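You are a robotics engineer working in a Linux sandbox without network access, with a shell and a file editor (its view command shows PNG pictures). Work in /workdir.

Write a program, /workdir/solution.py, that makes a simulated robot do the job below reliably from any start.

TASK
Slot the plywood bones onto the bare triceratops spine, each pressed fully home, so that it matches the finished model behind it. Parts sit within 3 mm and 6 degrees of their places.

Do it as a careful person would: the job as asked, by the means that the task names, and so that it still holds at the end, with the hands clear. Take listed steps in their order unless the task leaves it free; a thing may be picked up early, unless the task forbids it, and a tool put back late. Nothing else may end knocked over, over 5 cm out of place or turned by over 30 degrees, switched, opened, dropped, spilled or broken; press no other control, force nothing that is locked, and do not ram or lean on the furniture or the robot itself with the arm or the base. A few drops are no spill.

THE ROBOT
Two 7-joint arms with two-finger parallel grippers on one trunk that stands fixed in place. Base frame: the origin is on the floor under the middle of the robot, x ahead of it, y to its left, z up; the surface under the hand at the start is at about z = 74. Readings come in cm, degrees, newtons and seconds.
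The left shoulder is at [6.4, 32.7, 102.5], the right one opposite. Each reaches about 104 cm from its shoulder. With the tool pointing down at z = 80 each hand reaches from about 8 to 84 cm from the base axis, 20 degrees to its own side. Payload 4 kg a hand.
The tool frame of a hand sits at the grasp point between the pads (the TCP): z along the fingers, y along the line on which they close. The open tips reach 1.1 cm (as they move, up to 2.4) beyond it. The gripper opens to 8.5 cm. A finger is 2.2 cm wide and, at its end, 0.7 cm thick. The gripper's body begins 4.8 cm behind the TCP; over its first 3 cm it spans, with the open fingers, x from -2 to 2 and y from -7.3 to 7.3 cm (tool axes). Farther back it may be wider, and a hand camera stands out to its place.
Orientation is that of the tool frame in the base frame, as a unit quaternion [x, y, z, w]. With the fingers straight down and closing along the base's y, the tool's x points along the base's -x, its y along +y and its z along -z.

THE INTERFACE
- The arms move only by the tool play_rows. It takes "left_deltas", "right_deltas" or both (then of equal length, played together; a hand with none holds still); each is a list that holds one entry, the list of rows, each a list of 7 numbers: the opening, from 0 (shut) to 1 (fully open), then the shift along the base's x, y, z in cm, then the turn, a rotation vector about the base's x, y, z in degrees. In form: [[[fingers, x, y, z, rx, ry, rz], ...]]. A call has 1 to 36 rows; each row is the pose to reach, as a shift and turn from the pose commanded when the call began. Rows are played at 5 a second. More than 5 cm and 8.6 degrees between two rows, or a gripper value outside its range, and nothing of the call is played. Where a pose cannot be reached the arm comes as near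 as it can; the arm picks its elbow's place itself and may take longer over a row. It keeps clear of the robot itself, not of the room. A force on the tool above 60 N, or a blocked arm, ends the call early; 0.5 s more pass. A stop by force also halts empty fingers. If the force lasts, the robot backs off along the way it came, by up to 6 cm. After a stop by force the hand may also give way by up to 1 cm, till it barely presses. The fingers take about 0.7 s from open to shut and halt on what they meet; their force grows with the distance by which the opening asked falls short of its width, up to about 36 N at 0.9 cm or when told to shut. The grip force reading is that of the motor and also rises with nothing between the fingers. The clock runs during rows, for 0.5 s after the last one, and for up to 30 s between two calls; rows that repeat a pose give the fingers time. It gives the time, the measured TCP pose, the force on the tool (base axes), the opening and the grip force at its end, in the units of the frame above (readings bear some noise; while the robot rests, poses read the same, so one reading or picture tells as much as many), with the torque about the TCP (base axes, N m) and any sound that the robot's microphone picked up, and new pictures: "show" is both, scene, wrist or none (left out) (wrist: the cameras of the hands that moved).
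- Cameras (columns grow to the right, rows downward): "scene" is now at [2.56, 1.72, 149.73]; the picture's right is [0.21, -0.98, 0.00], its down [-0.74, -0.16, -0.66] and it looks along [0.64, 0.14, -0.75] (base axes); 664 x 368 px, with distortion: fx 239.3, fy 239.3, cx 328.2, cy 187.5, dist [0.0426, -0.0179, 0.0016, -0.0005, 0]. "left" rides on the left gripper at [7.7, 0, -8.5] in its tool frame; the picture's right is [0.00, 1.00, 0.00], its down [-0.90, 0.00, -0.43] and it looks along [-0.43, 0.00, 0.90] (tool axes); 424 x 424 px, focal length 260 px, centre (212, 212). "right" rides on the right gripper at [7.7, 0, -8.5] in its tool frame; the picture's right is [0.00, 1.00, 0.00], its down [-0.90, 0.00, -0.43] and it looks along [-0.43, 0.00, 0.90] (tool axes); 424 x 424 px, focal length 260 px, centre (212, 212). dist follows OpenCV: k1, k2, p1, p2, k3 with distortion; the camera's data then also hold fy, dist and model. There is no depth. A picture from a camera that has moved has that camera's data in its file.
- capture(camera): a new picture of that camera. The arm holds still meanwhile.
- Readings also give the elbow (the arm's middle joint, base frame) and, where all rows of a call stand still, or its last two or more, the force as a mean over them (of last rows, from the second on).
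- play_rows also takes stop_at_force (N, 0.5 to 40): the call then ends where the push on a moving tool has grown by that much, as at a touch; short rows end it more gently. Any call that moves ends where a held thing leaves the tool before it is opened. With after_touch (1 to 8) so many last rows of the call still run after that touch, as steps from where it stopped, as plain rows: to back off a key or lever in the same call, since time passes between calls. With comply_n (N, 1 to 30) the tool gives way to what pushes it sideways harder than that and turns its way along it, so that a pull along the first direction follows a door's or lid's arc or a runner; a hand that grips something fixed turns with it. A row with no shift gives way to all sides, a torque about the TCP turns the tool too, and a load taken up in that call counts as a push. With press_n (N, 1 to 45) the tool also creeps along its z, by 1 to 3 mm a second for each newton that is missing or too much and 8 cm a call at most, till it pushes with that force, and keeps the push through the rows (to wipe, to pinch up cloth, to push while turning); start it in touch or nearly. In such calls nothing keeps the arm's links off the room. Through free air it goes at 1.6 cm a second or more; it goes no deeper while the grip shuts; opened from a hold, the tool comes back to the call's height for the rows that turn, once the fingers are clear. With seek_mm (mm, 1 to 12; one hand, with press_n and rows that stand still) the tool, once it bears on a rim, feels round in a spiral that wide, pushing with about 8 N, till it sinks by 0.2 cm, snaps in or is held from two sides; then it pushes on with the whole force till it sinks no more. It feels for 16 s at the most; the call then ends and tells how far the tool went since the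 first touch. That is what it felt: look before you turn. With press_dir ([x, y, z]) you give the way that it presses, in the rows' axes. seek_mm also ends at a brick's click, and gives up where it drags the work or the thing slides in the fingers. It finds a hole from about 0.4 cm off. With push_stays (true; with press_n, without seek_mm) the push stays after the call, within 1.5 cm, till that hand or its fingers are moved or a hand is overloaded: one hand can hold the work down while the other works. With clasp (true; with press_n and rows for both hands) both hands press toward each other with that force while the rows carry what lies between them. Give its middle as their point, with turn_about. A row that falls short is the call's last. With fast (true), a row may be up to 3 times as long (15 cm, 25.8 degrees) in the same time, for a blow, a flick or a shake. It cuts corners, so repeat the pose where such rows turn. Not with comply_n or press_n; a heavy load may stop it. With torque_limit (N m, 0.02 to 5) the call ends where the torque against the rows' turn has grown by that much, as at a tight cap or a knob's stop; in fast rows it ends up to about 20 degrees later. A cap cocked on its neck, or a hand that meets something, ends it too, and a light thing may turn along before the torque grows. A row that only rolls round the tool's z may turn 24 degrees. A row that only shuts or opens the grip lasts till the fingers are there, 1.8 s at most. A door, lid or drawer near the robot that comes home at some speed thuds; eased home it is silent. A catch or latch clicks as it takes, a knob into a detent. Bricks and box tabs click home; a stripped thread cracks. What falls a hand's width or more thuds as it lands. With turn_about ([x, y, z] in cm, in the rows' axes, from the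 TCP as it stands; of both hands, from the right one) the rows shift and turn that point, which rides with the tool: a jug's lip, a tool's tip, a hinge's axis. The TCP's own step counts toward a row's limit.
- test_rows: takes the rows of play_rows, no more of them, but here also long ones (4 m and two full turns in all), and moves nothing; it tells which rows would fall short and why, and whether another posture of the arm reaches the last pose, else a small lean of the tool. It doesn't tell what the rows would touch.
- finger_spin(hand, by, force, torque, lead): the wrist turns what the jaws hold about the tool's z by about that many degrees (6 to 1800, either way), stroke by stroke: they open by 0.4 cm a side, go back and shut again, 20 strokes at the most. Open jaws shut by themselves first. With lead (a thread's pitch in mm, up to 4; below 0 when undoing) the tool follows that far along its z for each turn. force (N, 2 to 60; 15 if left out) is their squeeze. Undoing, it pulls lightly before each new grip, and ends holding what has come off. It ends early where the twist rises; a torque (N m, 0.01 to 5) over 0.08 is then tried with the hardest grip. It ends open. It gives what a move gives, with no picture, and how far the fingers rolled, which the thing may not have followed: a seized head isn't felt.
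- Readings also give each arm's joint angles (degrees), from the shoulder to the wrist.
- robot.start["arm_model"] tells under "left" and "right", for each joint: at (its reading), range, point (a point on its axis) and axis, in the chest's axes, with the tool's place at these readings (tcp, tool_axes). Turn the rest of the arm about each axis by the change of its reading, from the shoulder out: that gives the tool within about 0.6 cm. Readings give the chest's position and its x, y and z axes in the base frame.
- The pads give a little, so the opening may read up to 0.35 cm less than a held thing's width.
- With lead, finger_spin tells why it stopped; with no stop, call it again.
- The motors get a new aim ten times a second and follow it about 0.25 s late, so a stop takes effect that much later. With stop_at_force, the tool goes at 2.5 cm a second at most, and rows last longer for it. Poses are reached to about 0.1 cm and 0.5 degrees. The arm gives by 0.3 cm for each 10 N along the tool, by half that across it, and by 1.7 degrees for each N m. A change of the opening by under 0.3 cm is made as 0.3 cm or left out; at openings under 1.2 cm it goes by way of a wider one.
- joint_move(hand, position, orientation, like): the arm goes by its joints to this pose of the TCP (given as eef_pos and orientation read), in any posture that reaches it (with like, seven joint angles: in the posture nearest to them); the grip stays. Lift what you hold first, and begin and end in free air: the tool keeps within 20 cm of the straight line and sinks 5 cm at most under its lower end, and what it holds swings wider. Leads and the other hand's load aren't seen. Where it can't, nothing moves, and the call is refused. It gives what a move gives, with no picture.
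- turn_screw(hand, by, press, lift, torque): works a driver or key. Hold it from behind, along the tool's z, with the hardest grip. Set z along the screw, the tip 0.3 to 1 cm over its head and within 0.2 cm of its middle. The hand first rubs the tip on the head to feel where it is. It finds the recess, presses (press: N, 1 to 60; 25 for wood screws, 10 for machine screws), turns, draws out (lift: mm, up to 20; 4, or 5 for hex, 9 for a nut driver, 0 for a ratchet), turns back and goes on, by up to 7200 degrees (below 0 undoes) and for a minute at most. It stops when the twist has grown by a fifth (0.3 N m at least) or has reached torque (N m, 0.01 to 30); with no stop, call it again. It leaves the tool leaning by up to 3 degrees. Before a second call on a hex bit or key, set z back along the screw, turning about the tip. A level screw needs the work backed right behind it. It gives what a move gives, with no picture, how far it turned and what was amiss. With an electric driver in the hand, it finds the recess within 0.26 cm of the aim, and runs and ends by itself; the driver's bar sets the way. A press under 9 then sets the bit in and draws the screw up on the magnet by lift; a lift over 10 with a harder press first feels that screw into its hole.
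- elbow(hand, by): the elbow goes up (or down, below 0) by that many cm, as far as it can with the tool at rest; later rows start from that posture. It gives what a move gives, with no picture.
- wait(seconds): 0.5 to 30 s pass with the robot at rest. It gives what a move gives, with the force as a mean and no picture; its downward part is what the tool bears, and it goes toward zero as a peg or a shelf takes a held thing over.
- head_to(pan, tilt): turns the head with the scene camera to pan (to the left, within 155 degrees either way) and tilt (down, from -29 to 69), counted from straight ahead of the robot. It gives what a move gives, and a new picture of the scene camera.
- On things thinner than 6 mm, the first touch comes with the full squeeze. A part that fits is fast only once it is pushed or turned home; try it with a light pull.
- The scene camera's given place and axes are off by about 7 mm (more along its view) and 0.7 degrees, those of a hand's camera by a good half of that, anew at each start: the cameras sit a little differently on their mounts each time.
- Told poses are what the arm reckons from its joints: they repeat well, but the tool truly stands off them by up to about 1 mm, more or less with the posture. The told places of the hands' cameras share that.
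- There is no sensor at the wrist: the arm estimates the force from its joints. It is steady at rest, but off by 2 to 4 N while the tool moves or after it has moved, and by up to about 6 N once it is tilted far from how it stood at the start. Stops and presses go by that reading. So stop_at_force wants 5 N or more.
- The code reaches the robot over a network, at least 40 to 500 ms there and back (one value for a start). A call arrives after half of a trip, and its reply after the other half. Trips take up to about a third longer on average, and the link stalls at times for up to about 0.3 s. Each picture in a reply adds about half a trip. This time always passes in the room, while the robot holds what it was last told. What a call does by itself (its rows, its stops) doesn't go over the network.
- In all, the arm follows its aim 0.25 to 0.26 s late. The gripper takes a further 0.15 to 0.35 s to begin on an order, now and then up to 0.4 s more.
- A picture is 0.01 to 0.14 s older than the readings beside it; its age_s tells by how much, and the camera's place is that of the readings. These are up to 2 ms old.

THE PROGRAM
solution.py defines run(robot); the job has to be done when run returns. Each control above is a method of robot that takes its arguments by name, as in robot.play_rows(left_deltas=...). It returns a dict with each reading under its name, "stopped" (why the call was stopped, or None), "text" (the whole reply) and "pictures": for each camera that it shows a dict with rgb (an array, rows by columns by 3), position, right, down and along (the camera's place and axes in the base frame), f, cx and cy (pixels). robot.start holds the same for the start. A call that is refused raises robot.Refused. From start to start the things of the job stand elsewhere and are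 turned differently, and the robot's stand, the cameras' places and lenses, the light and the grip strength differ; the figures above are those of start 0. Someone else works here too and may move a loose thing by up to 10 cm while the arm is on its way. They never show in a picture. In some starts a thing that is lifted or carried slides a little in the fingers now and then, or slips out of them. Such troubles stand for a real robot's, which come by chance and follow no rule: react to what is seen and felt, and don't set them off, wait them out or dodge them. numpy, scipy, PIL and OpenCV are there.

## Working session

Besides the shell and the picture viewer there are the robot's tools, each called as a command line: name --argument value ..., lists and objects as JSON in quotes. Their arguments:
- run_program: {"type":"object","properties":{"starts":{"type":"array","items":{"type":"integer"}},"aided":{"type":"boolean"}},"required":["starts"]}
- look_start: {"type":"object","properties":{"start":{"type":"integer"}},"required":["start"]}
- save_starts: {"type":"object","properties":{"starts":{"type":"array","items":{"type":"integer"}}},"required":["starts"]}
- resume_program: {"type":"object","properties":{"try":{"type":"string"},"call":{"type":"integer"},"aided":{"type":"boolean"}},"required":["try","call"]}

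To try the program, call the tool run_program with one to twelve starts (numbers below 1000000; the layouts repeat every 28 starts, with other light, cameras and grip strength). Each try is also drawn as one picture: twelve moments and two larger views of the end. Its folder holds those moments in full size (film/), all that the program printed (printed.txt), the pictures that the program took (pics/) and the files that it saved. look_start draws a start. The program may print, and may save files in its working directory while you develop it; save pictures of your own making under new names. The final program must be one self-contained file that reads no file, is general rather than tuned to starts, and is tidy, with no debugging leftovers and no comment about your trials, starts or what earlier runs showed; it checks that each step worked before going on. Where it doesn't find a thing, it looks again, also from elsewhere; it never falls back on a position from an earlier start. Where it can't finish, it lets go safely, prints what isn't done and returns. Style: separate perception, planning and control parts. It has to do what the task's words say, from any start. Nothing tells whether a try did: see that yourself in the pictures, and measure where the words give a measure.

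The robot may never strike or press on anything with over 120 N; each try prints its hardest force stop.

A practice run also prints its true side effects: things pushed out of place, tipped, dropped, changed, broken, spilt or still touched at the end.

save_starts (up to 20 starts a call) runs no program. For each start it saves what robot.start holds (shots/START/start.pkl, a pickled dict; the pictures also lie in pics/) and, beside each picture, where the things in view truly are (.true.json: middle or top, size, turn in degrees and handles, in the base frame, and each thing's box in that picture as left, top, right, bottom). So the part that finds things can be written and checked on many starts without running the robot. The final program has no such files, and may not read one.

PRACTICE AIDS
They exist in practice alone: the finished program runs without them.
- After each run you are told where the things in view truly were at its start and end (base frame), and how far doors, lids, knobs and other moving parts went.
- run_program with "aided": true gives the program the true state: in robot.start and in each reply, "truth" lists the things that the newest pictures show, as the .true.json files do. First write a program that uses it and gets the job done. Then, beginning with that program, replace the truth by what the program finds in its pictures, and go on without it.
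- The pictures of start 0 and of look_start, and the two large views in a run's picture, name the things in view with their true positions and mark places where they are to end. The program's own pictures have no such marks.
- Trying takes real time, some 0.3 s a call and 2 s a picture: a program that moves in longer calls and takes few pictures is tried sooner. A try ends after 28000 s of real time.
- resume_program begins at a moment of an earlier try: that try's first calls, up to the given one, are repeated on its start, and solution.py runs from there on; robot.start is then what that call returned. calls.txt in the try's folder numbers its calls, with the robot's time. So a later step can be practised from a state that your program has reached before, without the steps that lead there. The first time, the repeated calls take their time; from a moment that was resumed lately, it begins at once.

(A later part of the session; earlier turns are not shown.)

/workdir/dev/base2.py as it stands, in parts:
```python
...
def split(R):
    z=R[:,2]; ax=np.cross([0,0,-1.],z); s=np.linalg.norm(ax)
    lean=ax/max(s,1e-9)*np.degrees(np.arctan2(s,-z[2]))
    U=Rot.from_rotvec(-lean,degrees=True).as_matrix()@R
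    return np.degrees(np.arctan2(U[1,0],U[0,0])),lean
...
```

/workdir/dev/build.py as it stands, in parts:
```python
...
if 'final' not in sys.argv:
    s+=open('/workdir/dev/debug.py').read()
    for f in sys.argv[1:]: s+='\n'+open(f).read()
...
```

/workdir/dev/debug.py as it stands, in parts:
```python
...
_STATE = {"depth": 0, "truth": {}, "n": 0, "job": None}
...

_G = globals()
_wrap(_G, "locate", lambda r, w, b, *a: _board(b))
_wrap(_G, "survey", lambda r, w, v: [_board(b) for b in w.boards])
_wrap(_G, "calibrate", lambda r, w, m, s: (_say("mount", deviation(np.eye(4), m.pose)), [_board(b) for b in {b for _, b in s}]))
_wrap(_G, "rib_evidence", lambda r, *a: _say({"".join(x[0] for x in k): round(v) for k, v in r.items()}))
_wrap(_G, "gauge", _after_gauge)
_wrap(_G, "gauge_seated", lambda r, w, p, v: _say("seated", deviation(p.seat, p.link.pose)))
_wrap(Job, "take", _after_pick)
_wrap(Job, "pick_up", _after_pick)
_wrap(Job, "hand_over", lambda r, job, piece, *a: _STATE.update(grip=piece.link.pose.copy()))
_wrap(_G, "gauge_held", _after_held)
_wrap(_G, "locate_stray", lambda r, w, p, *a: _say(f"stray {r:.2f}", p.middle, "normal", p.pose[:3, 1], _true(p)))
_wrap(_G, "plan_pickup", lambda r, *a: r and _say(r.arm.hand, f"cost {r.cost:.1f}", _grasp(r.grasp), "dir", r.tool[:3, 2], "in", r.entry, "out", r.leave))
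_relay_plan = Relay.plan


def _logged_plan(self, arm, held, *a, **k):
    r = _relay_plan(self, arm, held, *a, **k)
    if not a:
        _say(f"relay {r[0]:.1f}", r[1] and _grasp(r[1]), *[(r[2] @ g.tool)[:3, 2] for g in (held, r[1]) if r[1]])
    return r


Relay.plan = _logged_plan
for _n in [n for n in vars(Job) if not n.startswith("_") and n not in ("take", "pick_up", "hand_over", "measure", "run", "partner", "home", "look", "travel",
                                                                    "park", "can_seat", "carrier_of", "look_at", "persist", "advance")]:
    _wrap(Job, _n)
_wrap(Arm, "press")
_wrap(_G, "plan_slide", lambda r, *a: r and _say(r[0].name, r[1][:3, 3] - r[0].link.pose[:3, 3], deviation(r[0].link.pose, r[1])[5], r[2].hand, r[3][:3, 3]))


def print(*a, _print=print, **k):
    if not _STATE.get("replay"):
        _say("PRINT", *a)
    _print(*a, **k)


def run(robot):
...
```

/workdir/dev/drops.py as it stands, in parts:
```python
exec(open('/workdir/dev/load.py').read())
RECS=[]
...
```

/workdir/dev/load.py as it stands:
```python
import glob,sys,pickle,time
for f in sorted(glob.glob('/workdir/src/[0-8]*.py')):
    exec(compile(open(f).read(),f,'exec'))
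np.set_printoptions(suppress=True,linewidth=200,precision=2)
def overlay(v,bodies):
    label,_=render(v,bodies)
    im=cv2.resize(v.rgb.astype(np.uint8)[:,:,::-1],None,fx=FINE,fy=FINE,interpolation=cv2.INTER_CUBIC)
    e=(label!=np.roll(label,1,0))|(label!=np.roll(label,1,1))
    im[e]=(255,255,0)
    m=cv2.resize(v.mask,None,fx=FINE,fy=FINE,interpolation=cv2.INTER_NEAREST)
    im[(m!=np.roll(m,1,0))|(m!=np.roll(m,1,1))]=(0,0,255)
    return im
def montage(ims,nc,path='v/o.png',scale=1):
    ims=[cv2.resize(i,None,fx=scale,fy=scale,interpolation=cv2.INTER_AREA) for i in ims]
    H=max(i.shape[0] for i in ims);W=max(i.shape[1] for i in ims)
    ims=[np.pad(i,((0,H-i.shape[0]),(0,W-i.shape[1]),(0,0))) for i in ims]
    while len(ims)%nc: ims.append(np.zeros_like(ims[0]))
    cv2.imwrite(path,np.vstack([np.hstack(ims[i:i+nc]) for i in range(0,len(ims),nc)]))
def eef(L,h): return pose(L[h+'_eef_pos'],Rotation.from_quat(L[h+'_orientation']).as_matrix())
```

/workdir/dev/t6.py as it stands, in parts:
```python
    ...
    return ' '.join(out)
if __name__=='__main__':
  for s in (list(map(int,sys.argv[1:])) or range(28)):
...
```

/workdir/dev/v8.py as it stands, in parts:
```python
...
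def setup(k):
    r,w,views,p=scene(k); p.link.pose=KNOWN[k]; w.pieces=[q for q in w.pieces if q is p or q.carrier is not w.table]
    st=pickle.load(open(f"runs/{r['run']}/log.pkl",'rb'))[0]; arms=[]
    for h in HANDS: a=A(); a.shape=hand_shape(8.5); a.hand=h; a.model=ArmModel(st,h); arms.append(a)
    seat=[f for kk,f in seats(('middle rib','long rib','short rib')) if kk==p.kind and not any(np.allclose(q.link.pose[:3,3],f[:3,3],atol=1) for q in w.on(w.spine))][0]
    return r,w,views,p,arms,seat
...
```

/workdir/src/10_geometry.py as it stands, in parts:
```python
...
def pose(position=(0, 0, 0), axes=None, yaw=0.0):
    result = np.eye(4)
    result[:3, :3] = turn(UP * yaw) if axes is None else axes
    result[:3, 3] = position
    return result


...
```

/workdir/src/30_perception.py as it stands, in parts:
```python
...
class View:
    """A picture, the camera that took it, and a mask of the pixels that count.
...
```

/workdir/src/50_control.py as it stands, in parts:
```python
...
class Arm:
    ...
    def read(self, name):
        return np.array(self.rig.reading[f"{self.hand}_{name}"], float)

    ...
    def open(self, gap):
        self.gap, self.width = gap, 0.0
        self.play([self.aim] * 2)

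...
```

run_program --starts '[30,33,36,38,41,44]' --aided true

```text
start 30: the program ran to its end; ended at 1134 s after 455 calls; force stops 0; side effects: none; picture: runs/011_start30/film.png
truly, at the start (base frame, cm): dinosaur spine middle [59.0, -4.0, 80.8], turned -178.0 degrees; middle rib middle [69.0, 39.1, 78.1], turned 160.0 degrees; long rib middle [73.4, 38.3, 78.9], turned 160.0 degrees; short rib middle [64.8, 40.6, 77.4], turned 160.0 degrees; brown hip bone middle [70.1, 29.4, 77.3], turned 160.0 degrees; green hind leg middle [67.7, -28.4, 79.6], turned -113.0 degrees; green hind leg middle [64.5, -35.7, 79.6], turned -113.0 degrees; yellow shoulder bone middle [66.0, 30.9, 77.3], turned 160.0 degrees; blue foreleg middle [63.1, -26.4, 79.3], turned -113.0 degrees; blue foreleg middle [59.9, -33.7, 79.3], turned -113.0 degrees; orange frill middle [61.7, 31.9, 77.7], turned 160.0 degrees
truly, at the end (base frame, cm): dinosaur spine middle [59.0, -4.0, 80.8], turned -178.0 degrees; middle rib middle [62.6, -3.8, 85.4], turned 2.0 degrees; long rib middle [59.8, -3.9, 84.6], turned 2.0 degrees; short rib middle [57.0, -4.0, 85.8], turned 2.0 degrees; brown hip bone middle [65.4, -3.7, 86.1], turned 2.0 degrees; green hind leg middle [66.1, -0.2, 81.8], turned -177.0 degrees; green hind leg middle [66.4, -7.2, 81.8], turned -178.0 degrees; yellow shoulder bone middle [68.5, 29.9, 76.1], turned 24.0 degrees; blue foreleg middle [63.1, -26.4, 79.3], turned -113.0 degrees; blue foreleg middle [59.9, -33.7, 79.3], turned -113.0 degrees; orange frill middle [50.8, -4.3, 86.1], turned 2.0 degrees
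shoulder bone: the piece slipped out of the left hand
shoulder bone: it is lost
long rib: the piece slipped out of the left hand
short rib: the piece slipped out of the left hand
frill: the piece slipped out of the left hand
frill: the piece slipped out of the left hand
shoulder bone: it is lost
shoulder bone: it could not be picked up
shoulder bone: it is lost
Not done: a shoulder bone is not on the spine.
Not done: a foreleg is not on the spine.
Not done: a foreleg is not on the spine.
done 7 CPU 191 calls 455 t 1134.4

start 33: the program ran to its end; ended at 928 s after 346 calls; force stops 0; side effects: none; picture: runs/011_start33/film.png
truly, at the start (base frame, cm): dinosaur spine middle [50.4, 17.3, 80.8], turned 157.0 degrees; middle rib middle [46.1, 46.9, 78.1], turned -154.0 degrees; long rib middle [49.7, 49.4, 78.9], turned -154.0 degrees; short rib middle [42.1, 45.0, 77.4], turned -154.0 degrees; brown hip bone middle [53.9, 40.9, 77.3], turned -154.0 degrees; green hind leg middle [51.4, -20.4, 79.6], turned -125.0 degrees; green hind leg middle [46.9, -27.0, 79.6], turned -125.0 degrees; yellow shoulder bone middle [49.9, 39.0, 77.3], turned -154.0 degrees; blue foreleg middle [47.3, -17.5, 79.3], turned -125.0 degrees; blue foreleg middle [42.8, -24.1, 79.3], turned -125.0 degrees; orange frill middle [46.2, 36.6, 77.7], turned -154.0 degrees; bone holder middle [48.2, 42.6, 74.9], turned -64.0 degrees; leg holder middle [47.1, -22.2, 74.9], turned -125.0 degrees
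truly, at the end (base frame, cm): dinosaur spine middle [50.4, 17.4, 80.8], turned 157.0 degrees; middle rib middle [53.7, 16.0, 85.4], turned 158.0 degrees; long rib middle [51.1, 17.1, 84.6], turned 158.0 degrees; short rib middle [48.5, 18.1, 85.8], turned 158.0 degrees; brown hip bone middle [56.3, 14.9, 86.1], turned 157.0 degrees; green hind leg middle [58.4, 17.8, 81.8], turned 158.0 degrees; green hind leg middle [55.7, 11.3, 81.8], turned 157.0 degrees; yellow shoulder bone middle [46.0, 19.2, 85.6], turned 157.0 degrees; blue foreleg middle [46.4, 22.8, 81.4], turned 157.0 degrees; blue foreleg middle [43.7, 16.4, 81.4], turned 157.0 degrees; orange frill middle [42.8, 20.5, 86.1], turned 158.0 degrees; bone holder middle [48.1, 42.5, 74.9], turned -64.0 degrees; leg holder middle [47.1, -22.2, 74.9], turned -125.0 degrees
shoulder bone: the piece slipped out of the left hand
hind leg: the piece slipped out of the right hand
hind leg: the piece slipped out of the left hand
done 10 CPU 165 calls 346 t 928.0

start 36: the program ran to its end; ended at 943 s after 362 calls; force stops 0; side effects: none; picture: runs/011_start36/film.png
truly, at the start (base frame, cm): dinosaur spine middle [55.7, -0.7, 80.8], turned -159.0 degrees; middle rib middle [61.0, 33.8, 78.1], turned 170.0 degrees; long rib middle [65.5, 33.8, 78.9], turned 170.0 degrees; short rib middle [56.7, 34.6, 77.4], turned 170.0 degrees; brown hip bone middle [63.9, 24.4, 77.3], turned 170.0 degrees; green hind leg middle [70.4, -18.9, 79.6], turned -86.0 degrees; green hind leg middle [71.0, -26.9, 79.6], turned -86.0 degrees; yellow shoulder bone middle [59.6, 25.2, 77.3], turned 170.0 degrees; blue foreleg middle [65.4, -19.3, 79.3], turned -86.0 degrees; blue foreleg middle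 [66.0, -27.2, 79.3], turned -86.0 degrees; orange frill middle [55.1, 25.4, 77.7], turned 170.0 degrees; bone holder middle [60.2, 29.1, 74.9], turned -100.0 degrees
truly, at the end (base frame, cm): dinosaur spine middle [55.7, -0.7, 80.8], turned -159.0 degrees; middle rib middle [59.0, 0.6, 85.4], turned 21.0 degrees; long rib middle [56.4, -0.4, 84.6], turned -159.0 degrees; short rib middle [53.8, -1.4, 85.8], turned -159.0 degrees; brown hip bone middle [61.6, 1.6, 86.1], turned -159.0 degrees; green hind leg middle [61.2, 5.2, 81.8], turned -159.0 degrees; green hind leg middle [63.7, -1.4, 81.8], turned -160.0 degrees; yellow shoulder bone middle [51.2, -2.4, 85.6], turned -159.0 degrees; blue foreleg middle [49.1, 0.5, 81.4], turned -159.0 degrees; blue foreleg middle [51.5, -6.0, 81.4], turned -160.0 degrees; orange frill middle [48.0, -3.6, 86.1], turned -159.0 degrees
foreleg: the piece slipped out of the right hand
long rib: the piece slipped out of the left hand
short rib: the piece slipped out of the left hand
done 10 CPU 150 calls 362 t 942.5

start 38: the program ran to its end; ended at 886 s after 344 calls; force stops 0; side effects: none; picture: runs/011_start38/film.png
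truly, at the start (base frame, cm): dinosaur spine middle [70.2, -2.0, 80.8], turned -136.0 degrees; middle rib middle [74.3, 34.8, 78.1], turned -178.0 degrees; long rib middle [78.6, 35.6, 78.9], turned -178.0 degrees; short rib middle [69.9, 34.6, 77.4], turned -178.0 degrees; brown hip bone middle [79.0, 26.1, 77.3], turned -178.0 degrees; green hind leg middle [62.4, -29.4, 79.6], turned -52.0 degrees; green hind leg middle [67.3, -35.7, 79.6], turned -52.0 degrees; yellow shoulder bone middle [74.6, 26.0, 77.3], turned -178.0 degrees; blue foreleg middle [58.4, -32.4, 79.3], turned -52.0 degrees; blue foreleg middle [63.3, -38.8, 79.3], turned -52.0 degrees; orange frill middle [70.2, 25.3, 77.7], turned -178.0 degrees; leg holder middle [62.8, -34.1, 74.9], turned -52.0 degrees; bone holder middle [74.4, 30.0, 74.9], turned -88.0 degrees
truly, at the end (base frame, cm): dinosaur spine middle [66.4, -1.9, 80.8], turned -136.0 degrees; middle rib middle [69.0, 0.5, 85.4], turned -136.0 degrees; long rib middle [67.0, -1.4, 84.6], turned 44.0 degrees; short rib middle [65.0, -3.4, 85.8], turned -136.0 degrees; brown hip bone middle [71.0, 2.5, 86.1], turned -136.0 degrees; green hind leg middle [74.0, 0.5, 81.8], turned -136.0 degrees; green hind leg middle [69.2, 5.6, 81.8], turned -136.0 degrees; yellow shoulder bone middle [62.9, -5.3, 85.6], turned -136.0 degrees; blue foreleg middle [64.7, -8.5, 81.4], turned -136.0 degrees; blue foreleg middle [59.8, -3.4, 81.4], turned -136.0 degrees; orange frill middle [60.5, -7.7, 86.1], turned -136.0 degrees; leg holder middle [62.8, -34.1, 74.9], turned -52.0 degrees
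foreleg: the piece slipped out of the right hand
middle rib: the piece slipped out of the left hand
done 10 CPU 159 calls 344 t 885.9

start 41: the program ran to its end; ended at 1513 s after 555 calls; force stops 0; side effects: none; picture: runs/011_start41/film.png
truly, at the start (base frame, cm): dinosaur spine middle [64.3, -0.3, 80.8], turned -103.0 degrees; middle rib middle [69.3, 34.1, 78.1], turned 175.0 degrees; long rib middle [73.8, 34.4, 78.9], turned 175.0 degrees; short rib middle [64.9, 34.4, 77.4], turned 175.0 degrees; brown hip bone middle [73.0, 24.9, 77.3], turned 175.0 degrees; green hind leg middle [55.8, -24.1, 79.6], turned -91.0 degrees; green hind leg middle [55.8, -32.1, 79.6], turned -91.0 degrees; yellow shoulder bone middle [68.6, 25.3, 77.3], turned 175.0 degrees; blue foreleg middle [50.8, -24.1, 79.3], turned -91.0 degrees; blue foreleg middle [50.8, -32.1, 79.3], turned -91.0 degrees; orange frill middle [64.2, 25.1, 77.7], turned 175.0 degrees; leg holder middle [53.3, -28.1, 74.9], turned -91.0 degrees; bone holder middle [68.9, 29.3, 74.9], turned -95.0 degrees
truly, at the end (base frame, cm): dinosaur spine middle [64.3, -0.3, 80.8], turned -103.0 degrees; middle rib middle [65.1, 3.1, 85.4], turned 77.0 degrees; long rib middle [64.5, 0.4, 84.6], turned 76.0 degrees; short rib middle [63.8, -2.3, 85.8], turned 77.0 degrees; brown hip bone middle [65.8, 5.9, 86.1], turned -104.0 degrees; green hind leg middle [65.2, -1.4, 78.6], turned -88.0 degrees; green hind leg middle [62.6, 7.5, 81.8], turned -104.0 degrees; yellow shoulder bone middle [63.2, -5.0, 85.6], turned -103.0 degrees; blue foreleg middle [59.5, -5.1, 81.4], turned -103.0 degrees; blue foreleg middle [66.3, -6.8, 81.4], turned -103.0 degrees; orange frill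 middle [62.4, -8.3, 86.1], turned -104.0 degrees; leg holder middle [53.2, -28.0, 74.9], turned -90.0 degrees
hind leg: the piece slipped out of the left hand
hind leg: it lies where the fingers cannot get at it
middle rib: the piece slipped out of the left hand
long rib: it does not go into its slot
long rib: it does not go into its slot
long rib: it does not go into its slot
short rib: it met something on its way down
short rib: it met something on its way down
short rib: it met something on its way down
short rib: it met something on its way down
short rib: it met something on its way down
short rib: it met something on its way down
short rib: it met something on its way down
short rib: it met something on its way down
short rib: it met something on its way down
hind leg: it lies where the fingers cannot get at it
short rib: it met something on its way down
short rib: it met something on its way down
short rib: it met something on its way down
short rib: it met something on its way down
short rib: it met something on its way down
short rib: it met something on its way down
short rib: it met something on its way down
short rib: it met something on its way down
short rib: it met something on its way down
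hind leg: it lies where the fingers cannot get at it
short rib: it met something on its way down
short rib: it met something on its way down
short rib: it met something on its way down
short rib: it met something on its way down
short rib: it met something on its way down
short rib: it does not go into its slot
Not done: a hind leg is not on the spine.
done 9 CPU 284 calls 555 t 1512.5

start 44: the program ran to its end; ended at 969 s after 341 calls; force stops 0; side effects: none; picture: runs/011_start44/film.png
truly, at the start (base frame, cm): dinosaur spine middle [59.7, -12.2, 80.8], turned 156.0 degrees; middle rib middle [70.0, 19.0, 78.1], turned 159.0 degrees; long rib middle [74.3, 18.1, 78.9], turned 159.0 degrees; short rib middle [65.9, 20.5, 77.4], turned 159.0 degrees; brown hip bone middle [71.0, 9.2, 77.3], turned 159.0 degrees; green hind leg middle [60.6, -33.4, 79.6], turned -72.0 degrees; green hind leg middle [63.0, -41.0, 79.6], turned -72.0 degrees; yellow shoulder bone middle [66.9, 10.7, 77.3], turned 159.0 degrees; blue foreleg middle [55.8, -34.9, 79.3], turned -72.0 degrees; blue foreleg middle [58.2, -42.5, 79.3], turned -72.0 degrees; orange frill middle [62.6, 11.8, 77.7], turned 159.0 degrees; leg holder middle [59.4, -37.9, 74.9], turned -72.0 degrees; bone holder middle [68.3, 14.5, 74.9], turned -111.0 degrees
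truly, at the end (base frame, cm): dinosaur spine middle [59.7, -12.2, 80.8], turned 156.0 degrees; middle rib middle [63.0, -13.7, 85.4], turned 156.0 degrees; long rib middle [60.4, -12.5, 84.6], turned -24.0 degrees; short rib middle [57.9, -11.4, 85.8], turned 156.0 degrees; brown hip bone middle [65.5, -14.8, 86.1], turned 156.0 degrees; green hind leg middle [64.9, -18.4, 81.8], turned 156.0 degrees; green hind leg middle [67.7, -12.0, 81.8], turned 156.0 degrees; yellow shoulder bone middle [55.3, -10.2, 85.6], turned 156.0 degrees; blue foreleg middle [53.0, -13.0, 81.4], turned 156.0 degrees; blue foreleg middle [55.9, -6.6, 81.4], turned 156.0 degrees; orange frill middle [52.2, -8.8, 86.1], turned 156.0 degrees; leg holder middle [59.3, -38.0, 74.9], turned -73.0 degrees
hind leg: the piece slipped out of the right hand
hind leg: it is not seen to be home
short rib: the piece slipped out of the left hand
done 10 CPU 164 calls 341 t 969.0
```

```bash
cd /workdir && for s in 30; do grep -nE "DROP|stray|cost|relay|in hand|PRINT|STOP|elbow|> (search|pick_up|hand_over|set_down)" runs/011_start$s/trace.txt | grep -v "STOP.*force\|STOP.*touch" | cut -c1-230 | head -90; done
```

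```text
178:  DROP
179:  #59 t156 l 12r [65.98 30.87 97.64] F [ 0.9 -0.6 -0.8] gap 0.0 [12, 44, 25, 55, -17, 84, -62] STOP stopped in row 7 (left hand): the held thing left the tool; the commanded pose is now the measured one heard: thud
182:PRINT shoulder bone: the piece slipped out of the left hand
187:> search  shoulder bone
212:    > locate_stray  shoulder bone   
213:      stray 0.36 [65.96 31.21 76.79] normal [ 0.95 -0.32 -0.  ] ERR [-2.54  1.31  0.69] tilt 2/90
228:    > locate_stray  shoulder bone   
229:      stray 0.37 [65.96 31.1  76.64] normal [ 0.94 -0.34  0.  ] ERR [-2.54  1.2   0.54] tilt 3/90
244:    > locate_stray  shoulder bone   
245:      stray 0.33 [65.94 31.07 76.67] normal [ 0.94 -0.34 -0.01] ERR [-2.56  1.17  0.57] tilt 1/90
309:PRINT shoulder bone: it is lost
500:  DROP
504:PRINT long rib: the piece slipped out of the left hand
509:> search  long rib
535:    > locate_stray  long rib   
536:      stray 0.22 [68.01 28.47 76.73] normal [ 0.39 -0.07  0.92] ERR [  8.11 -27.33   2.43] tilt 91/90
552:    > locate_stray  long rib   
553:      stray 0.80 [59.83 55.93 74.33] normal [-0.   -0.02  1.  ] ERR [-0.07  0.13  0.03] tilt 91/90
557:> pick_up  long rib
559:    left cost 1.9 edge w5.9 wk0.2 at [0.   1.58 4.71] fwd [ 0. -1. -0.] dir [ 0.    0.02 -1.  ] in [-0.01 -0.05  2.5 ] out [0. 0. 0.]
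570:  relay 1.6 face w0.6 wk0.0 at [0.   0.   9.25] fwd [ 0.  0. -1.] [ 0.12 -0.71 -0.7 ] [ 0.12  0.71 -0.7 ]
571:  > hand_over  long rib  [53.   4.4 95.6]
581:      in hand [ 0.07 -0.02  0.34  5.76 -0.58  0.24] ERR [-0.07  0.02  0.03] tilt 52/52
589:  relay 0.1 None
649:  DROP
653:PRINT short rib: the piece slipped out of the left hand
658:> search  short rib
683:    > locate_stray  short rib   
684:      stray 0.83 [71.28 47.19 74.32] normal [-0.02 -0.01  1.  ] ERR [-0.12  0.09  0.02] tilt 91/90
687:> pick_up  short rib
689:    left cost 2.1 edge w4.5 wk0.2 at [-0.    1.86  2.21] fwd [ 0. -1. -0.] dir [ 0.02  0.01 -1.  ] in [-0.05 -0.03  2.5 ] out [0. 0. 0.]
701:  relay 1.8 face w0.6 wk0.0 at [0.   0.   6.45] fwd [ 0.  0. -1.] [ 0.12 -0.71 -0.7 ] [ 0.12  0.71 -0.7 ]
702:  > hand_over  short rib  [52.6  2.4 97.3]
712:      in hand [ 0.04  0.    0.16  2.85 -1.28 -0.71] ERR [-0.11  0.09  0.  ] tilt 49/49
720:  relay 0.3 None
779:  DROP
783:PRINT frill: the piece slipped out of the left hand
788:> search  frill
813:    > locate_stray  frill   
814:      stray 0.58 [59.24 24.5  77.06] normal [ 0.57 -0.82  0.  ] ERR [-0.06  0.1   0.06] tilt 0/0
818:> pick_up  frill
820:    left cost 0.1 face w0.6 wk0.0 at [0.   0.   5.92] fwd [ 0.  0. -1.] dir [ 0. -0. -1.] in [-0.    0.01  2.5 ] out [0. 0. 0.]
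830:  relay 0.0 None
832:  #313 t794 l 20r [52.91  3.1  97.47] F [ 0.1  2.1 -0.8] gap 0.0 [26, 37, -12, 67, 8, 76, 19] STOP stopped in row 13 (left hand): the held thing left the tool; the commanded pose is now the measured one heard: thud
834:PRINT frill: the piece slipped out of the left hand
839:> search  frill
864:    > locate_stray  frill   
865:      stray 0.58 [54.86  5.42 76.98] normal [-0.67 -0.74 -0.  ] ERR [-0.04  0.12 -0.02] tilt 0/0
869:> pick_up  frill
871:    left cost 0.1 face w0.6 wk0.0 at [0.   0.   5.92] fwd [ 0.  0. -1.] dir [-0.  0. -1.] in [ 0.   -0.01  2.5 ] out [0. 0. 0.]
880:  relay 0.0 None
917:> search  shoulder bone
943:    > locate_stray  shoulder bone   
944:      stray 0.36 [65.99 31.2  76.8 ] normal [ 0.95 -0.32 -0.03] ERR [-2.51  1.3   0.7 ] tilt 4/90
959:    > locate_stray  shoulder bone   
960:      stray 0.39 [65.63 31.22 76.31] normal [ 0.94 -0.33 -0.02] ERR [-2.87  1.32  0.21] tilt 6/90
975:    > locate_stray  shoulder bone   
976:      stray 0.35 [65.94 31.05 76.69] normal [ 0.94 -0.34 -0.  ] ERR [-2.56  1.15  0.59] tilt 2/90
1040:PRINT shoulder bone: it is lost
1049:> search  shoulder bone
1074:    > locate_stray  shoulder bone   
1075:      stray 0.40 [65.98 31.13 76.78] normal [ 0.94 -0.33 -0.01] ERR [-2.52  1.23  0.68] tilt 3/90
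1090:    > locate_stray  shoulder bone   
1091:      stray 0.38 [65.62 31.22 76.36] normal [ 0.94 -0.33 -0.02] ERR [-2.88  1.32  0.26] tilt 6/90
1106:    > locate_stray  shoulder bone   
1107:      stray 0.38 [65.93 31.01 76.62] normal [ 0.94 -0.34 -0.  ] ERR [-2.57  1.11  0.52] tilt 2/90
1110:> pick_up  shoulder bone
1112:    left cost 0.5 face w0.6 wk0.0 at [0.   0.   6.25] fwd [ 0.  0. -1.] dir [-0.01 -0.03 -1.  ] in [0.03 0.07 2.5 ] out [0. 0. 0.]
1122:PRINT shoulder bone: it could not be picked up
1127:> search  shoulder bone
1152:    > locate_stray  shoulder bone   
1153:      stray 0.35 [65.96 31.15 76.83] normal [ 0.95 -0.32 -0.01] ERR [-2.54  1.25  0.73] tilt 3/90
1168:    > locate_stray  shoulder bone   
1169:      stray 0.37 [65.65 31.2  76.41] normal [ 0.94 -0.34  0.  ] ERR [-2.85  1.3   0.31] tilt 6/90
1184:    > locate_stray  shoulder bone   
1185:      stray 0.37 [65.9  31.05 76.64] normal [ 0.94 -0.35  0.02] ERR [-2.6   1.15  0.54] tilt 3/90
1249:PRINT shoulder bone: it is lost
1260:PRINT Not done: a shoulder bone is not on the spine.
1261:PRINT Not done: a foreleg is not on the spine.
1262:PRINT Not done: a foreleg is not on the spine.
1263:PRINT done 7 CPU 191 calls 455 t 1134.4
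```

```bash
cd /workdir && for s in 33 36 38 44; do echo == $s; grep -E "DROP|stray|cost|relay|in hand|PRINT|elbow|> (set_down)" runs/011_start$s/trace.txt | sed 's/^ *//' | cut -c1-170 | head -90; done
```

```text
== 33
DROP
PRINT shoulder bone: the piece slipped out of the left hand
> locate_stray  shoulder bone   
stray 0.74 [52.08 40.13 76.12] normal [-0.03 -0.01  1.  ] ERR [-0.02  0.13  0.02] tilt 88/90
left cost 3.8 edge w2.0 wk1.4 at [4.2  2.32 1.01] fwd [-0. -1. -0.] dir [ 0.03  0.01 -1.  ] in [-0.07 -0.04  2.5 ] out [0. 0. 0.]
relay 2.3 face w0.6 wk0.0 at [0.   0.   6.25] fwd [ 0.  0. -1.] [ 0.12 -0.9  -0.41] [ 0.12  0.43 -0.9 ]
in hand [-0.02  0.08  0.06  1.07  0.88  0.42] ERR [-0.15  0.11  0.02] tilt 27/28
relay 0.2 None
DROP
PRINT hind leg: the piece slipped out of the right hand
> locate_stray  hind leg   
stray 0.57 [ 43.86 -25.21  80.41] normal [ 0.71 -0.58  0.4 ] ERR [-0.04 -0.01  0.01] tilt 24/24
left cost 4.5 face w0.6 wk0.2 at [ 2.25  0.   10.42] fwd [-0.64  0.   -0.77] dir [ 0.66  0.32 -0.68] in [-1.64 -0.8   1.71] out [ 1.01 -0.85  0.72]
relay 3.6 face w0.6 wk0.0 at [-1.36  0.    0.45] fwd [0.34 0.   0.94] [-0.13 -0.98 -0.11] [-0.13  0.98 -0.11]
#127 t385 l 0relbow [ 45.37   5.14 100.37] F [4.3 2.9 2.7] gap 0.6 [-23, 50, -30, 108, -66, 70, 98] 
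in hand [-0.22  0.    0.06 -0.06  0.36  0.02] ERR [-0.12  0.05 -0.03] tilt 109/109
relay 1.9 face w0.6 wk0.0 at [-1.11  0.    8.48] fwd [ 0.  0. -1.] [-0.13  0.98 -0.11] [-0.13 -0.98 -0.11]
in hand [ 0.04 -0.01 -0.04  0.01 -0.11 -0.02] ERR [-0.06  0.03  0.01] tilt 84/84
relay 0.2 None
DROP
PRINT hind leg: the piece slipped out of the left hand
> locate_stray  hind leg   
stray 0.83 [ 54.72 -27.45  74.27] normal [-0.02  0.01  1.  ] ERR [-0.08 -0.05 -0.03] tilt 90/90
right cost 4.6 edge w4.6 wk1.1 at [-0.07  2.04  6.03] fwd [-0. -1. -0.] dir [ 0.02 -0.01 -1.  ] in [-0.05  0.03  2.5 ] out [0. 0. 0.]
relay 3.4 face w0.6 wk0.0 at [-0.77  0.   10.78] fwd [-0.34  0.   -0.94] [-0.12  0.71 -0.7 ] [-0.12 -0.71 -0.7 ]
in hand [-0.04 -0.07  0.01 -0.25  0.24 -1.66] ERR [-0.05 -0.04 -0.06] tilt 53/53
relay 1.9 None
PRINT done 10 CPU 165 calls 346 t 928.0
== 36
DROP
DROP
PRINT foreleg: the piece slipped out of the right hand
> locate_stray  foreleg   
stray 0.70 [ 64.61 -29.04  80.45] normal [ 0.96 -0.01  0.28] ERR [ 0.01 -0.14 -0.05] tilt 26/26
right cost 0.7 face w0.6 wk0.0 at [1.06 0.   8.01] fwd [ 0.  0. -1.] dir [ 0.27  0.35 -0.9 ] in [-0.67 -0.87  2.25] out [0. 0. 0.]
relay 0.0 None
DROP
PRINT long rib: the piece slipped out of the left hand
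> locate_stray  long rib   
stray 0.81 [70.74 48.03 74.25] normal [-0.   -0.02  1.  ] ERR [ 0.04  0.03 -0.05] tilt 91/90
> locate_stray  long rib   
stray 0.82 [70.66 47.96 74.35] normal [-0.   -0.02  1.  ] ERR [-0.04 -0.04  0.05] tilt 91/90
left cost 1.9 edge w5.9 wk0.2 at [0.   1.58 4.71] fwd [ 0. -1. -0.] dir [ 0.    0.02 -1.  ] in [-0.   -0.05  2.5 ] out [0. 0. 0.]
relay 1.6 face w0.6 wk0.0 at [0.   0.   9.25] fwd [ 0.  0. -1.] [-0.12 -0.71 -0.7 ] [-0.12  0.71 -0.7 ]
in hand [ 0.08 -0.2  -0.1  -1.29 -0.61  0.51] ERR [-0.14 -0.    0.04] tilt 45/45
relay 0.1 None
DROP
PRINT short rib: the piece slipped out of the left hand
> locate_stray  short rib   
stray 0.25 [41.84 -0.33 77.41] normal [-0.17  0.54  0.82] ERR [ -6.66 -12.23   3.11] tilt 111/90
> locate_stray  short rib   
stray 0.79 [48.57 11.89 74.28] normal [-0.03 -0.01  1.  ] ERR [ 0.07 -0.01 -0.02] tilt 90/90
left cost 4.3 edge w5.7 wk0.4 at [-0.83  1.63  2.75] fwd [-0. -1.  0.] dir [ 0.03  0.01 -1.  ] in [-0.07 -0.03  2.5 ] out [0. 0. 0.]
relay 3.8 edge w4.5 wk0.1 at [ 0.   -1.07  2.27] fwd [-0.    0.97  0.26] [-0.12 -0.99 -0.04] [-0.12  0.99 -0.04]
in hand [ 0.2  -0.17 -0.08 -0.62 -0.56  2.53] ERR [-0.   -0.04  0.08] tilt 110/110
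relay 1.8 face w0.6 wk0.0 at [0.   0.   6.45] fwd [ 0.  0. -1.] [-0.3   0.79 -0.53] [-0.3  -0.79 -0.53]
in hand [-0.04 -0.03  0.08  0.43  0.62 -0.64] ERR [ 0.02 -0.11  0.07] tilt 58/58
relay 0.3 None
DROP
PRINT done 10 CPU 150 calls 362 t 942.5
== 38
DROP
PRINT foreleg: the piece slipped out of the right hand
> locate_stray  foreleg   
stray 0.87 [ 74.49 -35.86  74.35] normal [-0.04 -0.01  1.  ] ERR [0.09 0.04 0.05] tilt 91/90
right cost 2.3 edge w1.7 wk0.7 at [0.43 2.13 3.85] fwd [ 0. -1. -0.] dir [ 0.04  0.01 -1.  ] in [-0.11 -0.02  2.5 ] out [0. 0. 0.]
relay 1.5 face w0.6 wk0.0 at [1.06 0.   8.01] fwd [ 0.  0. -1.] [ 0.12  0.71 -0.7 ] [ 0.12 -0.71 -0.7 ]
in hand [ 0.39 -0.09  0.03 -0.8  -4.64  1.73] ERR [ 0.11 -0.01  0.08] tilt 44/44
relay 0.0 None
DROP
PRINT middle rib: the piece slipped out of the left hand
> locate_stray  middle rib   
stray 0.66 [67.69 24.81 78.73] normal [ 0.78 -0.12  0.61] ERR [ 0.09 -0.09  0.03] tilt 38/37
left cost 5.7 edge w5.3 wk0.4 at [-0.    0.9   4.26] fwd [ 0.   -0.71 -0.71] dir [-0.13  0.02 -0.99] in [ 0.32 -0.05  2.48] out [0. 0. 0.]
relay 5.1 face w0.6 wk0.5 at [0.14 0.   1.33] fwd [0. 0. 1.] [-0.07 -0.74 -0.67] [-0.07  1.   -0.04]
in hand [-0.02  0.02  0.03 -0.12 -0.09 -0.  ] ERR [ 0.12 -0.04  0.01] tilt 92/92
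relay 2.4 face w0.6 wk0.0 at [-0.27  0.    7.63] fwd [ 0.17  0.   -0.98] [-0.07  1.   -0.06] [-0.07 -1.   -0.06]
in hand [ 0.08 -0.    0.03 -0.    0.42 -0.01] ERR [ 0.02 -0.02 -0.06] tilt 93/93
relay 0.5 None
PRINT done 10 CPU 159 calls 344 t 885.9
== 44
DROP
PRINT hind leg: the piece slipped out of the right hand
> locate_stray  hind leg   
stray 0.86 [ 67.12 -39.89  74.25] normal [ 0. -0. -1.] ERR [-0.08  0.11 -0.05] tilt 90/90
right cost 4.5 edge w2.6 wk0.4 at [-1.23 -2.09  5.11] fwd [0. 1. 0.] dir [ 0. -0. -1.] in [-0.    0.01  2.5 ] out [0. 0. 0.]
relay 3.9 face w0.6 wk0.0 at [-0.77  0.   10.78] fwd [-0.34  0.   -0.94] [ 0.12  0.43 -0.9 ] [ 0.12 -0.9  -0.41]
in hand [-0.09 -0.18  0.02 -1.03  0.57 -0.06] ERR [-0.09  0.12 -0.  ] tilt 71/70
relay 1.9 None
PRINT hind leg: it is not seen to be home
> locate_stray  hind leg   
stray 0.65 [ 67.58 -11.82  81.83] normal [-0.41 -0.91 -0.  ] ERR [-0.02  0.18 -0.07] tilt 3/2
right cost 0.8 face w0.6 wk0.0 at [-1.36  0.    8.48] fwd [ 0.  0. -1.] dir [-0.04  0.02 -1.  ] in [ 0.1  -0.05  2.5 ] out [0. 0. 0.]
DROP
PRINT short rib: the piece slipped out of the left hand
> locate_stray  short rib   
stray 0.77 [52.53  0.8  76.71] normal [-0.93  0.35  0.13] ERR [-0.07  0.1  -0.09] tilt 65/65
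left cost 1.9 face w0.6 wk0.0 at [1.43 0.   1.79] fwd [-0.98  0.   -0.17] dir [-0.2  -0.2  -0.96] in [0.51 0.5  2.4 ] out [0. 0. 0.]
relay 1.8 face w0.6 wk0.0 at [0.   0.   6.45] fwd [ 0.  0. -1.] [-0.13 -0.64 -0.75] [-0.13  0.64 -0.75]
in hand [-0.04 -0.   -0.23  0.04  0.87 -0.01] ERR [ 0.04  0.15 -0.28] tilt 40/40
relay 0.3 None
PRINT done 10 CPU 164 calls 341 t 969.0
```

```bash
cd /workdir && export OMP_NUM_THREADS=1 OPENBLAS_NUM_THREADS=1 && cat > dev/replay.py <<'E'
"""python3 dev/replay.py RUN [pictures-from-call [to-call]]: runs the present source on a recorded try."""
import sys,pickle,glob,os
exec(open('/workdir/dev/load.py').read())
exec(compile(open('/workdir/dev/debug.py').read(),'debug','exec'))
for f in os.environ.get('ADD','').split(): exec(compile(open(f).read(),f,'exec'))
class Done(BaseException): pass
class Fake:
    class Refused(Exception): pass
    def __init__(s,path):
        s.start,s.log=pickle.load(open(path+'/log.pkl','rb')); s.i=0
    def __getattr__(s,name):
        def f(**k):
            if s.i>=len(s.log) or s.i>=STOP: raise Done()
            n,kk,r=s.log[s.i]; s.i+=1
            if n!=name or set(k)!=set(kk): print('DIVERGED at',s.i,n,name,set(k),set(kk)); raise Done()
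            if isinstance(r,str): raise s.Refused(r)
            return r
        return f
path=glob.glob(f'/workdir/runs/{sys.argv[1]}*')[0]
FROM=int(sys.argv[2]) if len(sys.argv)>2 else 10**9; STOP=int(sys.argv[3]) if len(sys.argv)>3 else 10**9
IMS=[]
def hook(scenes,ratings):
    if _STATE['n']>=FROM:
        for v,b in scenes:
            im=overlay(v,b); cv2.putText(im,f"#{_STATE['n']} {max(ratings):.2f}",(10,50),0,1.6,(0,0,255),3); IMS.append(im)
_STATE['hook']=hook; _STATE['replay']=True
if __name__=='__main__':
    try: run(Fake(path))
    except Done: pass
    if IMS: montage(IMS[:12],2 if len(IMS)<5 else 3,scale=.7 if len(IMS)<5 else .5)
E
sed -n 187,245p runs/011_start30/trace.txt | cut -c1-150 | grep -E "capture|stray"; ls runs/011_start30/pics | head -50 | tr '\n' ' '; grep -n -B3 -A22 "not seen to be home" runs/011_start44/trace.txt | head -5; grep -n "not seen to be home" runs/011_start44/trace.txt
```

```text
    #64 capture {'camera': 'left'}
      #66 capture {'camera': 'left'}
      #69 capture {'camera': 'left'}
    > locate_stray  shoulder bone   
      stray 0.36 [65.96 31.21 76.79] normal [ 0.95 -0.32 -0.  ] ERR [-2.54  1.31  0.69] tilt 2/90
      #71 capture {'camera': 'left'}
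      #73 capture {'camera': 'left'}
    > locate_stray  shoulder bone   
      stray 0.37 [65.96 31.1  76.64] normal [ 0.94 -0.34  0.  ] ERR [-2.54  1.2   0.54] tilt 3/90
      #75 capture {'camera': 'left'}
      #77 capture {'camera': 'left'}
    > locate_stray  shoulder bone   
      stray 0.33 [65.94 31.07 76.67] normal [ 0.94 -0.34 -0.01] ERR [-2.56  1.17  0.57] tilt 1/90
000_left.json 000_left.png 000_right.json 000_right.png 000_scene.json 000_scene.png 005_scene.json 005_scene.png 007_left.json 007_left.png 011_left.json 011_left.png 014_left.json 014_left.png 016_left.json 016_left.png 019_right.json 019_right.png 022_right.json 022_right.png 026_right.json 026_right.png 029_right.json 029_right.png 033_right.json 033_right.png 036_left.json 036_left.png 051_left.json 051_left.png 052_right.json 052_right.png 055_left.json 055_left.png 056_right.json 056_right.png 065_right.json 065_right.png 069_left.json 069_left.png 084_left.json 084_left.png 086_left.json 086_left.png 090_left.json 090_left.png 092_left.json 092_left.png 095_left.json 095_left.png 402-    fit [0.36 0.03] slack [0. 0. 0. 0. 0. 0.]
403-    seated [0. 0. 0. 0. 0. 0.]
404-    = False cpu 1.9
405:  TROUBLE it is not seen to be home
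406:PRINT hind leg: it is not seen to be home
405:  TROUBLE it is not seen to be home
406:PRINT hind leg: it is not seen to be home
```

```bash
cd /workdir && export OMP_NUM_THREADS=1 OPENBLAS_NUM_THREADS=1 && python3 - <<'E'
s=open('dev/debug.py').read()
s=s.replace('''_G = globals()
''','''_G = globals()
_view_init, _locate_stray, _plan_pickup, _CASES = View.__init__, locate_stray, plan_pickup, []


def _keeping_init(self, picture, mount):
    _view_init(self, picture, mount)
    self._picture, self._truth = picture, _STATE.get("now")


def _case(what, w, piece, **more):
    true = {}
    _CASES.append(dict(what=what, n=_STATE["n"], boards={b.name: b.link.pose.copy() for b in w.boards}, table=w.table_top, index=w.pieces.index(piece),
                       pieces=[(p.kind, getattr(p.carrier, "name", None) or p.carrier.hand, p.link.pose.copy(), p.seat) for p in w.pieces], **more))
    _pickle.dump(_CASES, open(_STATE.get("folder", ".") + "/cases.pkl", "wb"))


def locate_stray(world, piece, clues, lost_at, usual):
    r = _locate_stray(world, piece, clues, lost_at, usual)
    _case("stray", world, piece, lost_at=lost_at, usual=usual, rating=r,
          views=[dict(picture=c.view._picture, mount=c.view.chain[1].pose, mask=c.view.mask, truth=c.view._truth) for c in clues])
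    return r


def plan_pickup(world, arms, piece, seat, failed):
    _case("pickup", world, piece, seat=seat, failed=list(failed))
    return _plan_pickup(world, arms, piece, seat, failed)


View.__init__ = _keeping_init
''')
open('dev/debug.py','w').write(s)
s=open('dev/replay.py').read()
s=s.replace("_STATE['replay']=True","_STATE['replay']=True; _STATE['folder']='/workdir/cases/'+path.split('/')[-1]; os.makedirs(_STATE['folder'],exist_ok=True)")
open('dev/replay.py','w').write(s)
E
sed -n 375,404p runs/011_start44/trace.txt | cut -c1-200
(ADD=dev/d2.py python3 dev/replay.py 011_start30 1000 78 > /tmp/r30.txt 2>&1 &  ADD=dev/d2.py python3 dev/replay.py 011_start41 1000 150 > /tmp/r41.txt 2>&1; wait); tail -3 /tmp/r30.txt /tmp/r41.txt; ls cases/*
```

```text
> insert  left hind leg
  #134 capture {'camera': 'left'}
  #135 capture {'camera': 'right'}
  > gauge  hind leg  
    fit [0.53] slack [ 0.03  0.   -0.06  0.02 -0.01  0.03]
    spine [ 59.57 -12.18  73.99] 155.8 ERR [-0.13  0.02] -0.2
    grip [ 0.06 -0.   -0.16  0.01  0.89 -0.01] mounted [-0.2  0.   0.2] [-0.  0.  0.]
    piece off seat [-0.63 -0.01  2.79 -0.17 -0.19  0.05]
    = True cpu 1.7
  #136 t417 l 18r [ 68.58 -12.39  87.92] F [ 0.3 -0.5  3.4] gap 0.61 [36, 61, -6, 40, 11, 61, -18] 
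  > press left 
    #137 t418 l 2r [ 68.58 -12.4   87.91] F [-0.9  0.5  8.7] gap 0.61 [36, 61, -6, 40, 11, 61, -18] 
    #138 t419 l 2r [ 68.62 -12.42  87.78] F [-2.4  2.  12.8] gap 0.61 [36, 61, -6, 40, 11, 61, -18] 
    #139 t420 l 2r [ 68.61 -12.42  87.77] F [-3.3  3.2 17.8] gap 0.61 [36, 61, -6, 41, 12, 60, -18] 
    #140 t421 l 2r [ 68.6  -12.42  87.75] F [-5.5  4.2 22.7] gap 0.61 [36, 60, -6, 42, 12, 59, -18] 
    #141 t423 l 2r [ 68.59 -12.41  87.74] F [-5.2  4.5 26.4] gap 0.61 [36, 60, -6, 43, 12, 58, -18] 
    #142 t424 l 2r [ 68.65 -12.44  87.45] F [-4.6  3.5 28.2] gap 0.61 [36, 60, -6, 44, 12, 57, -19] 
    #143 t425 l 2r [ 68.69 -12.47  87.13] F [-4.2  2.5 29.7] gap 0.61 [36, 60, -6, 44, 12, 56, -19] 
    #144 t426 l 2r [ 68.69 -12.46  87.12] F [-4.1  3.1 33.5] gap 0.61 [36, 60, -6, 44, 12, 56, -19] 
    #145 t428 l 2r [ 68.68 -12.43  87.18] F [-2.3  0.2  2.6] gap 0.61 [36, 60, -6, 45, 12, 56, -19] STOP stopped in row 2 (left hand): the arm was blocked (hand on something outside); the commanded po
  #146 t429 l 1r [ 68.69 -12.43  87.17] F [-2.8  0.3  3.5] gap 0.61 [36, 60, -6, 45, 11, 56, -19] 
> release  left hind leg
  #147 t430 l 2r [ 68.69 -12.38  87.2 ] F [0.5 0.7 1.2] gap 1.48 [36, 60, -6, 45, 11, 56, -19] 
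  > withdraw  left
    #148 t433 l 8r [ 68.79 -12.45  94.04] F [ 1.   0.4 -1.1] gap 1.48 [36, 58, -6, 37, 11, 66, -17] 
  #149 capture {'camera': 'right'}
  > gauge_seated  hind leg 
    fit [0.36 0.03] slack [0. 0. 0. 0. 0. 0.]
    seated [0. 0. 0. 0. 0. 0.]
    = False cpu 1.9
cases/011_start30:
cases.pkl

cases/011_start41:
cases.pkltail: option used in invalid context -- 3
```

```bash
cd /workdir && sed -n 360,374p runs/011_start44/trace.txt | cut -c1-200; sed -n 436,480p runs/011_start44/trace.txt | cut -c1-200; python3 - <<'E'
import pickle
st,log=pickle.load(open('runs/011_start44/log.pkl','rb'))
for i in (133,134,148,153,157):
    n,k,r=log[i]
    print(i+1,n,[ (t['name'],t['centre'],t.get('tilt'),t.get('yaw')) for t in r.get('truth',[]) if 'hind' in t['name'] or 'hip' in t['name']])
E
```

```text
  = None cpu 8.8
> hover  left hind leg
  #128 t395 l 20r [ 62.87  -3.78 101.92] F [1.  0.3 0.2] gap 0.61 [20, 35, -9, 71, -15, 49, -59] 
  #129 t398 l 12r [ 68.64 -12.22 102.4 ] F [0.1 1.  0.2] gap 0.61 [36, 60, -7, 16, 11, 84, -14] 
  > watch  left hind leg
    #130 t401 r 11r [ 63.16 -27.38  99.19] F [-0.8  1.4 -1.7] gap 8.47 [-4, 32, 19, 92, -61, 65, -9] 
  #131 capture {'camera': 'left'}
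  #132 capture {'camera': 'right'}
  > gauge  hind leg  
    fit [0.66] slack [-0.01 -0.01 -0.03  0.03 -0.04  0.02]
    spine [ 59.62 -12.16  73.99] 155.8 ERR [-0.08  0.04] -0.2
    grip [ 0.07 -0.   -0.17  0.03  0.92 -0.02] mounted [-0.2 -0.   0.2] [-0.1 -0.  -0. ]
    piece off seat [ 0.03 -0.14 14.48  0.36  1.33  0.05]
    = True cpu 1.6
  #133 t410 l 20r [ 69.14 -12.72  90.53] F [-0.3  0.   0.8] gap 0.61 [36, 62, -6, 34, 11, 67, -17] 
    > locate_stray  hind leg   
      stray 0.65 [ 67.58 -11.82  81.83] normal [-0.41 -0.91 -0.  ] ERR [-0.02  0.18 -0.07] tilt 3/2
      = 0.6461463296424717 cpu 9.5
    = True cpu 12.1
  = None cpu 13.2
> pick_up  hind leg
  > plan_pickup   hind leg [-7.9 -3.5  2.9] 
    right cost 0.8 face w0.6 wk0.0 at [-1.36  0.    8.48] fwd [ 0.  0. -1.] dir [-0.04  0.02 -1.  ] in [ 0.1  -0.05  2.5 ] out [0. 0. 0.]
    =  cpu 10.9
  #159 t485 r 12r [ 69.02 -12.63  93.91] F [0.6 1.6 0.6] gap 8.47 [23, 59, 26, 32, -23, 94, -34] 
  #160 t487 r 2r [ 69.01 -12.61  93.93] F [0.9 1.6 0.7] gap 2.03 [23, 59, 26, 32, -23, 94, -34] 
  #161 t491 r 17r [ 69.01 -12.59  87.89] F [ 0.7  0.2 -0.5] gap 2.03 [25, 60, 27, 41, -25, 85, -32] 
  #162 t493 r 6r [ 68.92 -12.52  85.45] F [ 0.3 -0.6  0.1] gap 2.03 [26, 61, 27, 43, -25, 81, -31] 
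  #163 t495 r 2r [ 68.92 -12.52  85.46] F [ 0.6 -0.2  0.4] gap 0.61 [26, 61, 27, 43, -25, 81, -31] 
  holds hind leg right tilt 0 tool in piece [-1.36  0.    8.48] pad 6.1
  = None cpu 10.9
> watch  right hind leg
  #164 t499 l 16r [63.52 -0.02 96.59] F [-1.1 -0.1 -0.1] gap 8.51 [11, 35, -10, 92, -52, 30, -37] 
> insert  right hind leg
  #165 capture {'camera': 'right'}
  #166 capture {'camera': 'left'}
  > gauge  hind leg  
    fit [0.62] slack [-0.11  0.01 -0.12  0.01 -0.09 -0.06]
    spine [ 59.51 -12.1   74.01] 156.0 ERR [-0.19  0.1 ] -0.0
    grip [ 0.01  0.01 -0.06 -0.03  0.31  0.  ] mounted [-0.1  0.  -0. ] [-0. -0. -0.]
    piece off seat [-0.01 -0.03  0.08  0.06 -2.16 -0.03]
    = True cpu 1.6
  #167 t503 r 5r [ 68.9  -12.51  85.5 ] F [-0.2  2.   0.1] gap 0.61 [27, 60, 27, 46, -24, 78, -31] 
  > press right 
    #168 t505 r 2r [ 68.91 -12.5   85.48] F [-1.7  1.4  5.8] gap 0.61 [27, 60, 27, 46, -24, 78, -31] 
    #169 t506 r 2r [ 68.92 -12.48  85.47] F [-1.6  0.8 11.6] gap 0.61 [27, 60, 27, 47, -24, 78, -31] 
    #170 t507 r 2r [ 68.92 -12.48  85.43] F [-4.2  1.  18.2] gap 0.61 [27, 60, 27, 47, -24, 78, -31] 
    #171 t508 r 2r [ 68.89 -12.49  85.3 ] F [-4.4  1.  22.9] gap 0.61 [27, 60, 27, 47, -24, 77, -31]  heard: snap
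  #172 t510 r 8r [ 68.89 -12.49  85.32] F [-0.8  1.7  1.3] gap 0.61 [27, 60, 27, 48, -24, 77, -31] 
> release  right hind leg
  #173 t512 r 2r [ 68.88 -12.51  85.3 ] F [-1.   1.8 -1.1] gap 1.48 [27, 59, 27, 48, -24, 77, -30] 
  > withdraw  right
    #174 t514 r 9r [ 68.86 -12.54  93.95] F [-0.4  0.5 -2.2] gap 1.48 [25, 56, 27, 38, -23, 89, -33] 
  #175 capture {'camera': 'left'}
  > gauge_seated  hind leg 
    fit [0.55] slack [ 0.    0.   -0.   -0.01  0.02  0.01]
    seated [ 0.02  0.   -0.1  -0.02 -0.34 -0.01]
    = True cpu 1.0
> take  foreleg
  > sight  right leg holder [ 56.  -35.9  82.7]
134 capture [('brown hip bone', [65.5, -14.8, 86.1], 0, 156.0), ('green hind leg', [64.9, -18.4, 81.8], 0, 156.0), ('green hind leg', [68.3, -12.3, 84.5], 0, 156.0)]
135 capture [('brown hip bone', [65.5, -14.8, 86.1], 0, 156.0), ('green hind leg', [64.9, -18.4, 81.8], 0, 156.0), ('green hind leg', [68.3, -12.3, 84.5], 0, 156.0)]
149 capture [('brown hip bone', [65.5, -14.8, 86.1], 0, 156.0), ('green hind leg', [64.9, -18.4, 81.8], 0, 156.0), ('green hind leg', [67.6, -12.0, 81.9], 2, 156.0)]
154 play_rows [('brown hip bone', [65.5, -14.8, 86.1], 0, 156.0), ('green hind leg', [64.9, -18.4, 81.8], 0, 156.0), ('green hind leg', [67.6, -12.0, 81.9], 2, 156.0)]
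158 capture [('brown hip bone', [65.5, -14.8, 86.1], 0, 156.0), ('green hind leg', [64.9, -18.4, 81.8], 0, 156.0), ('green hind leg', [67.6, -12.0, 81.9], 2, 156.0)]
```

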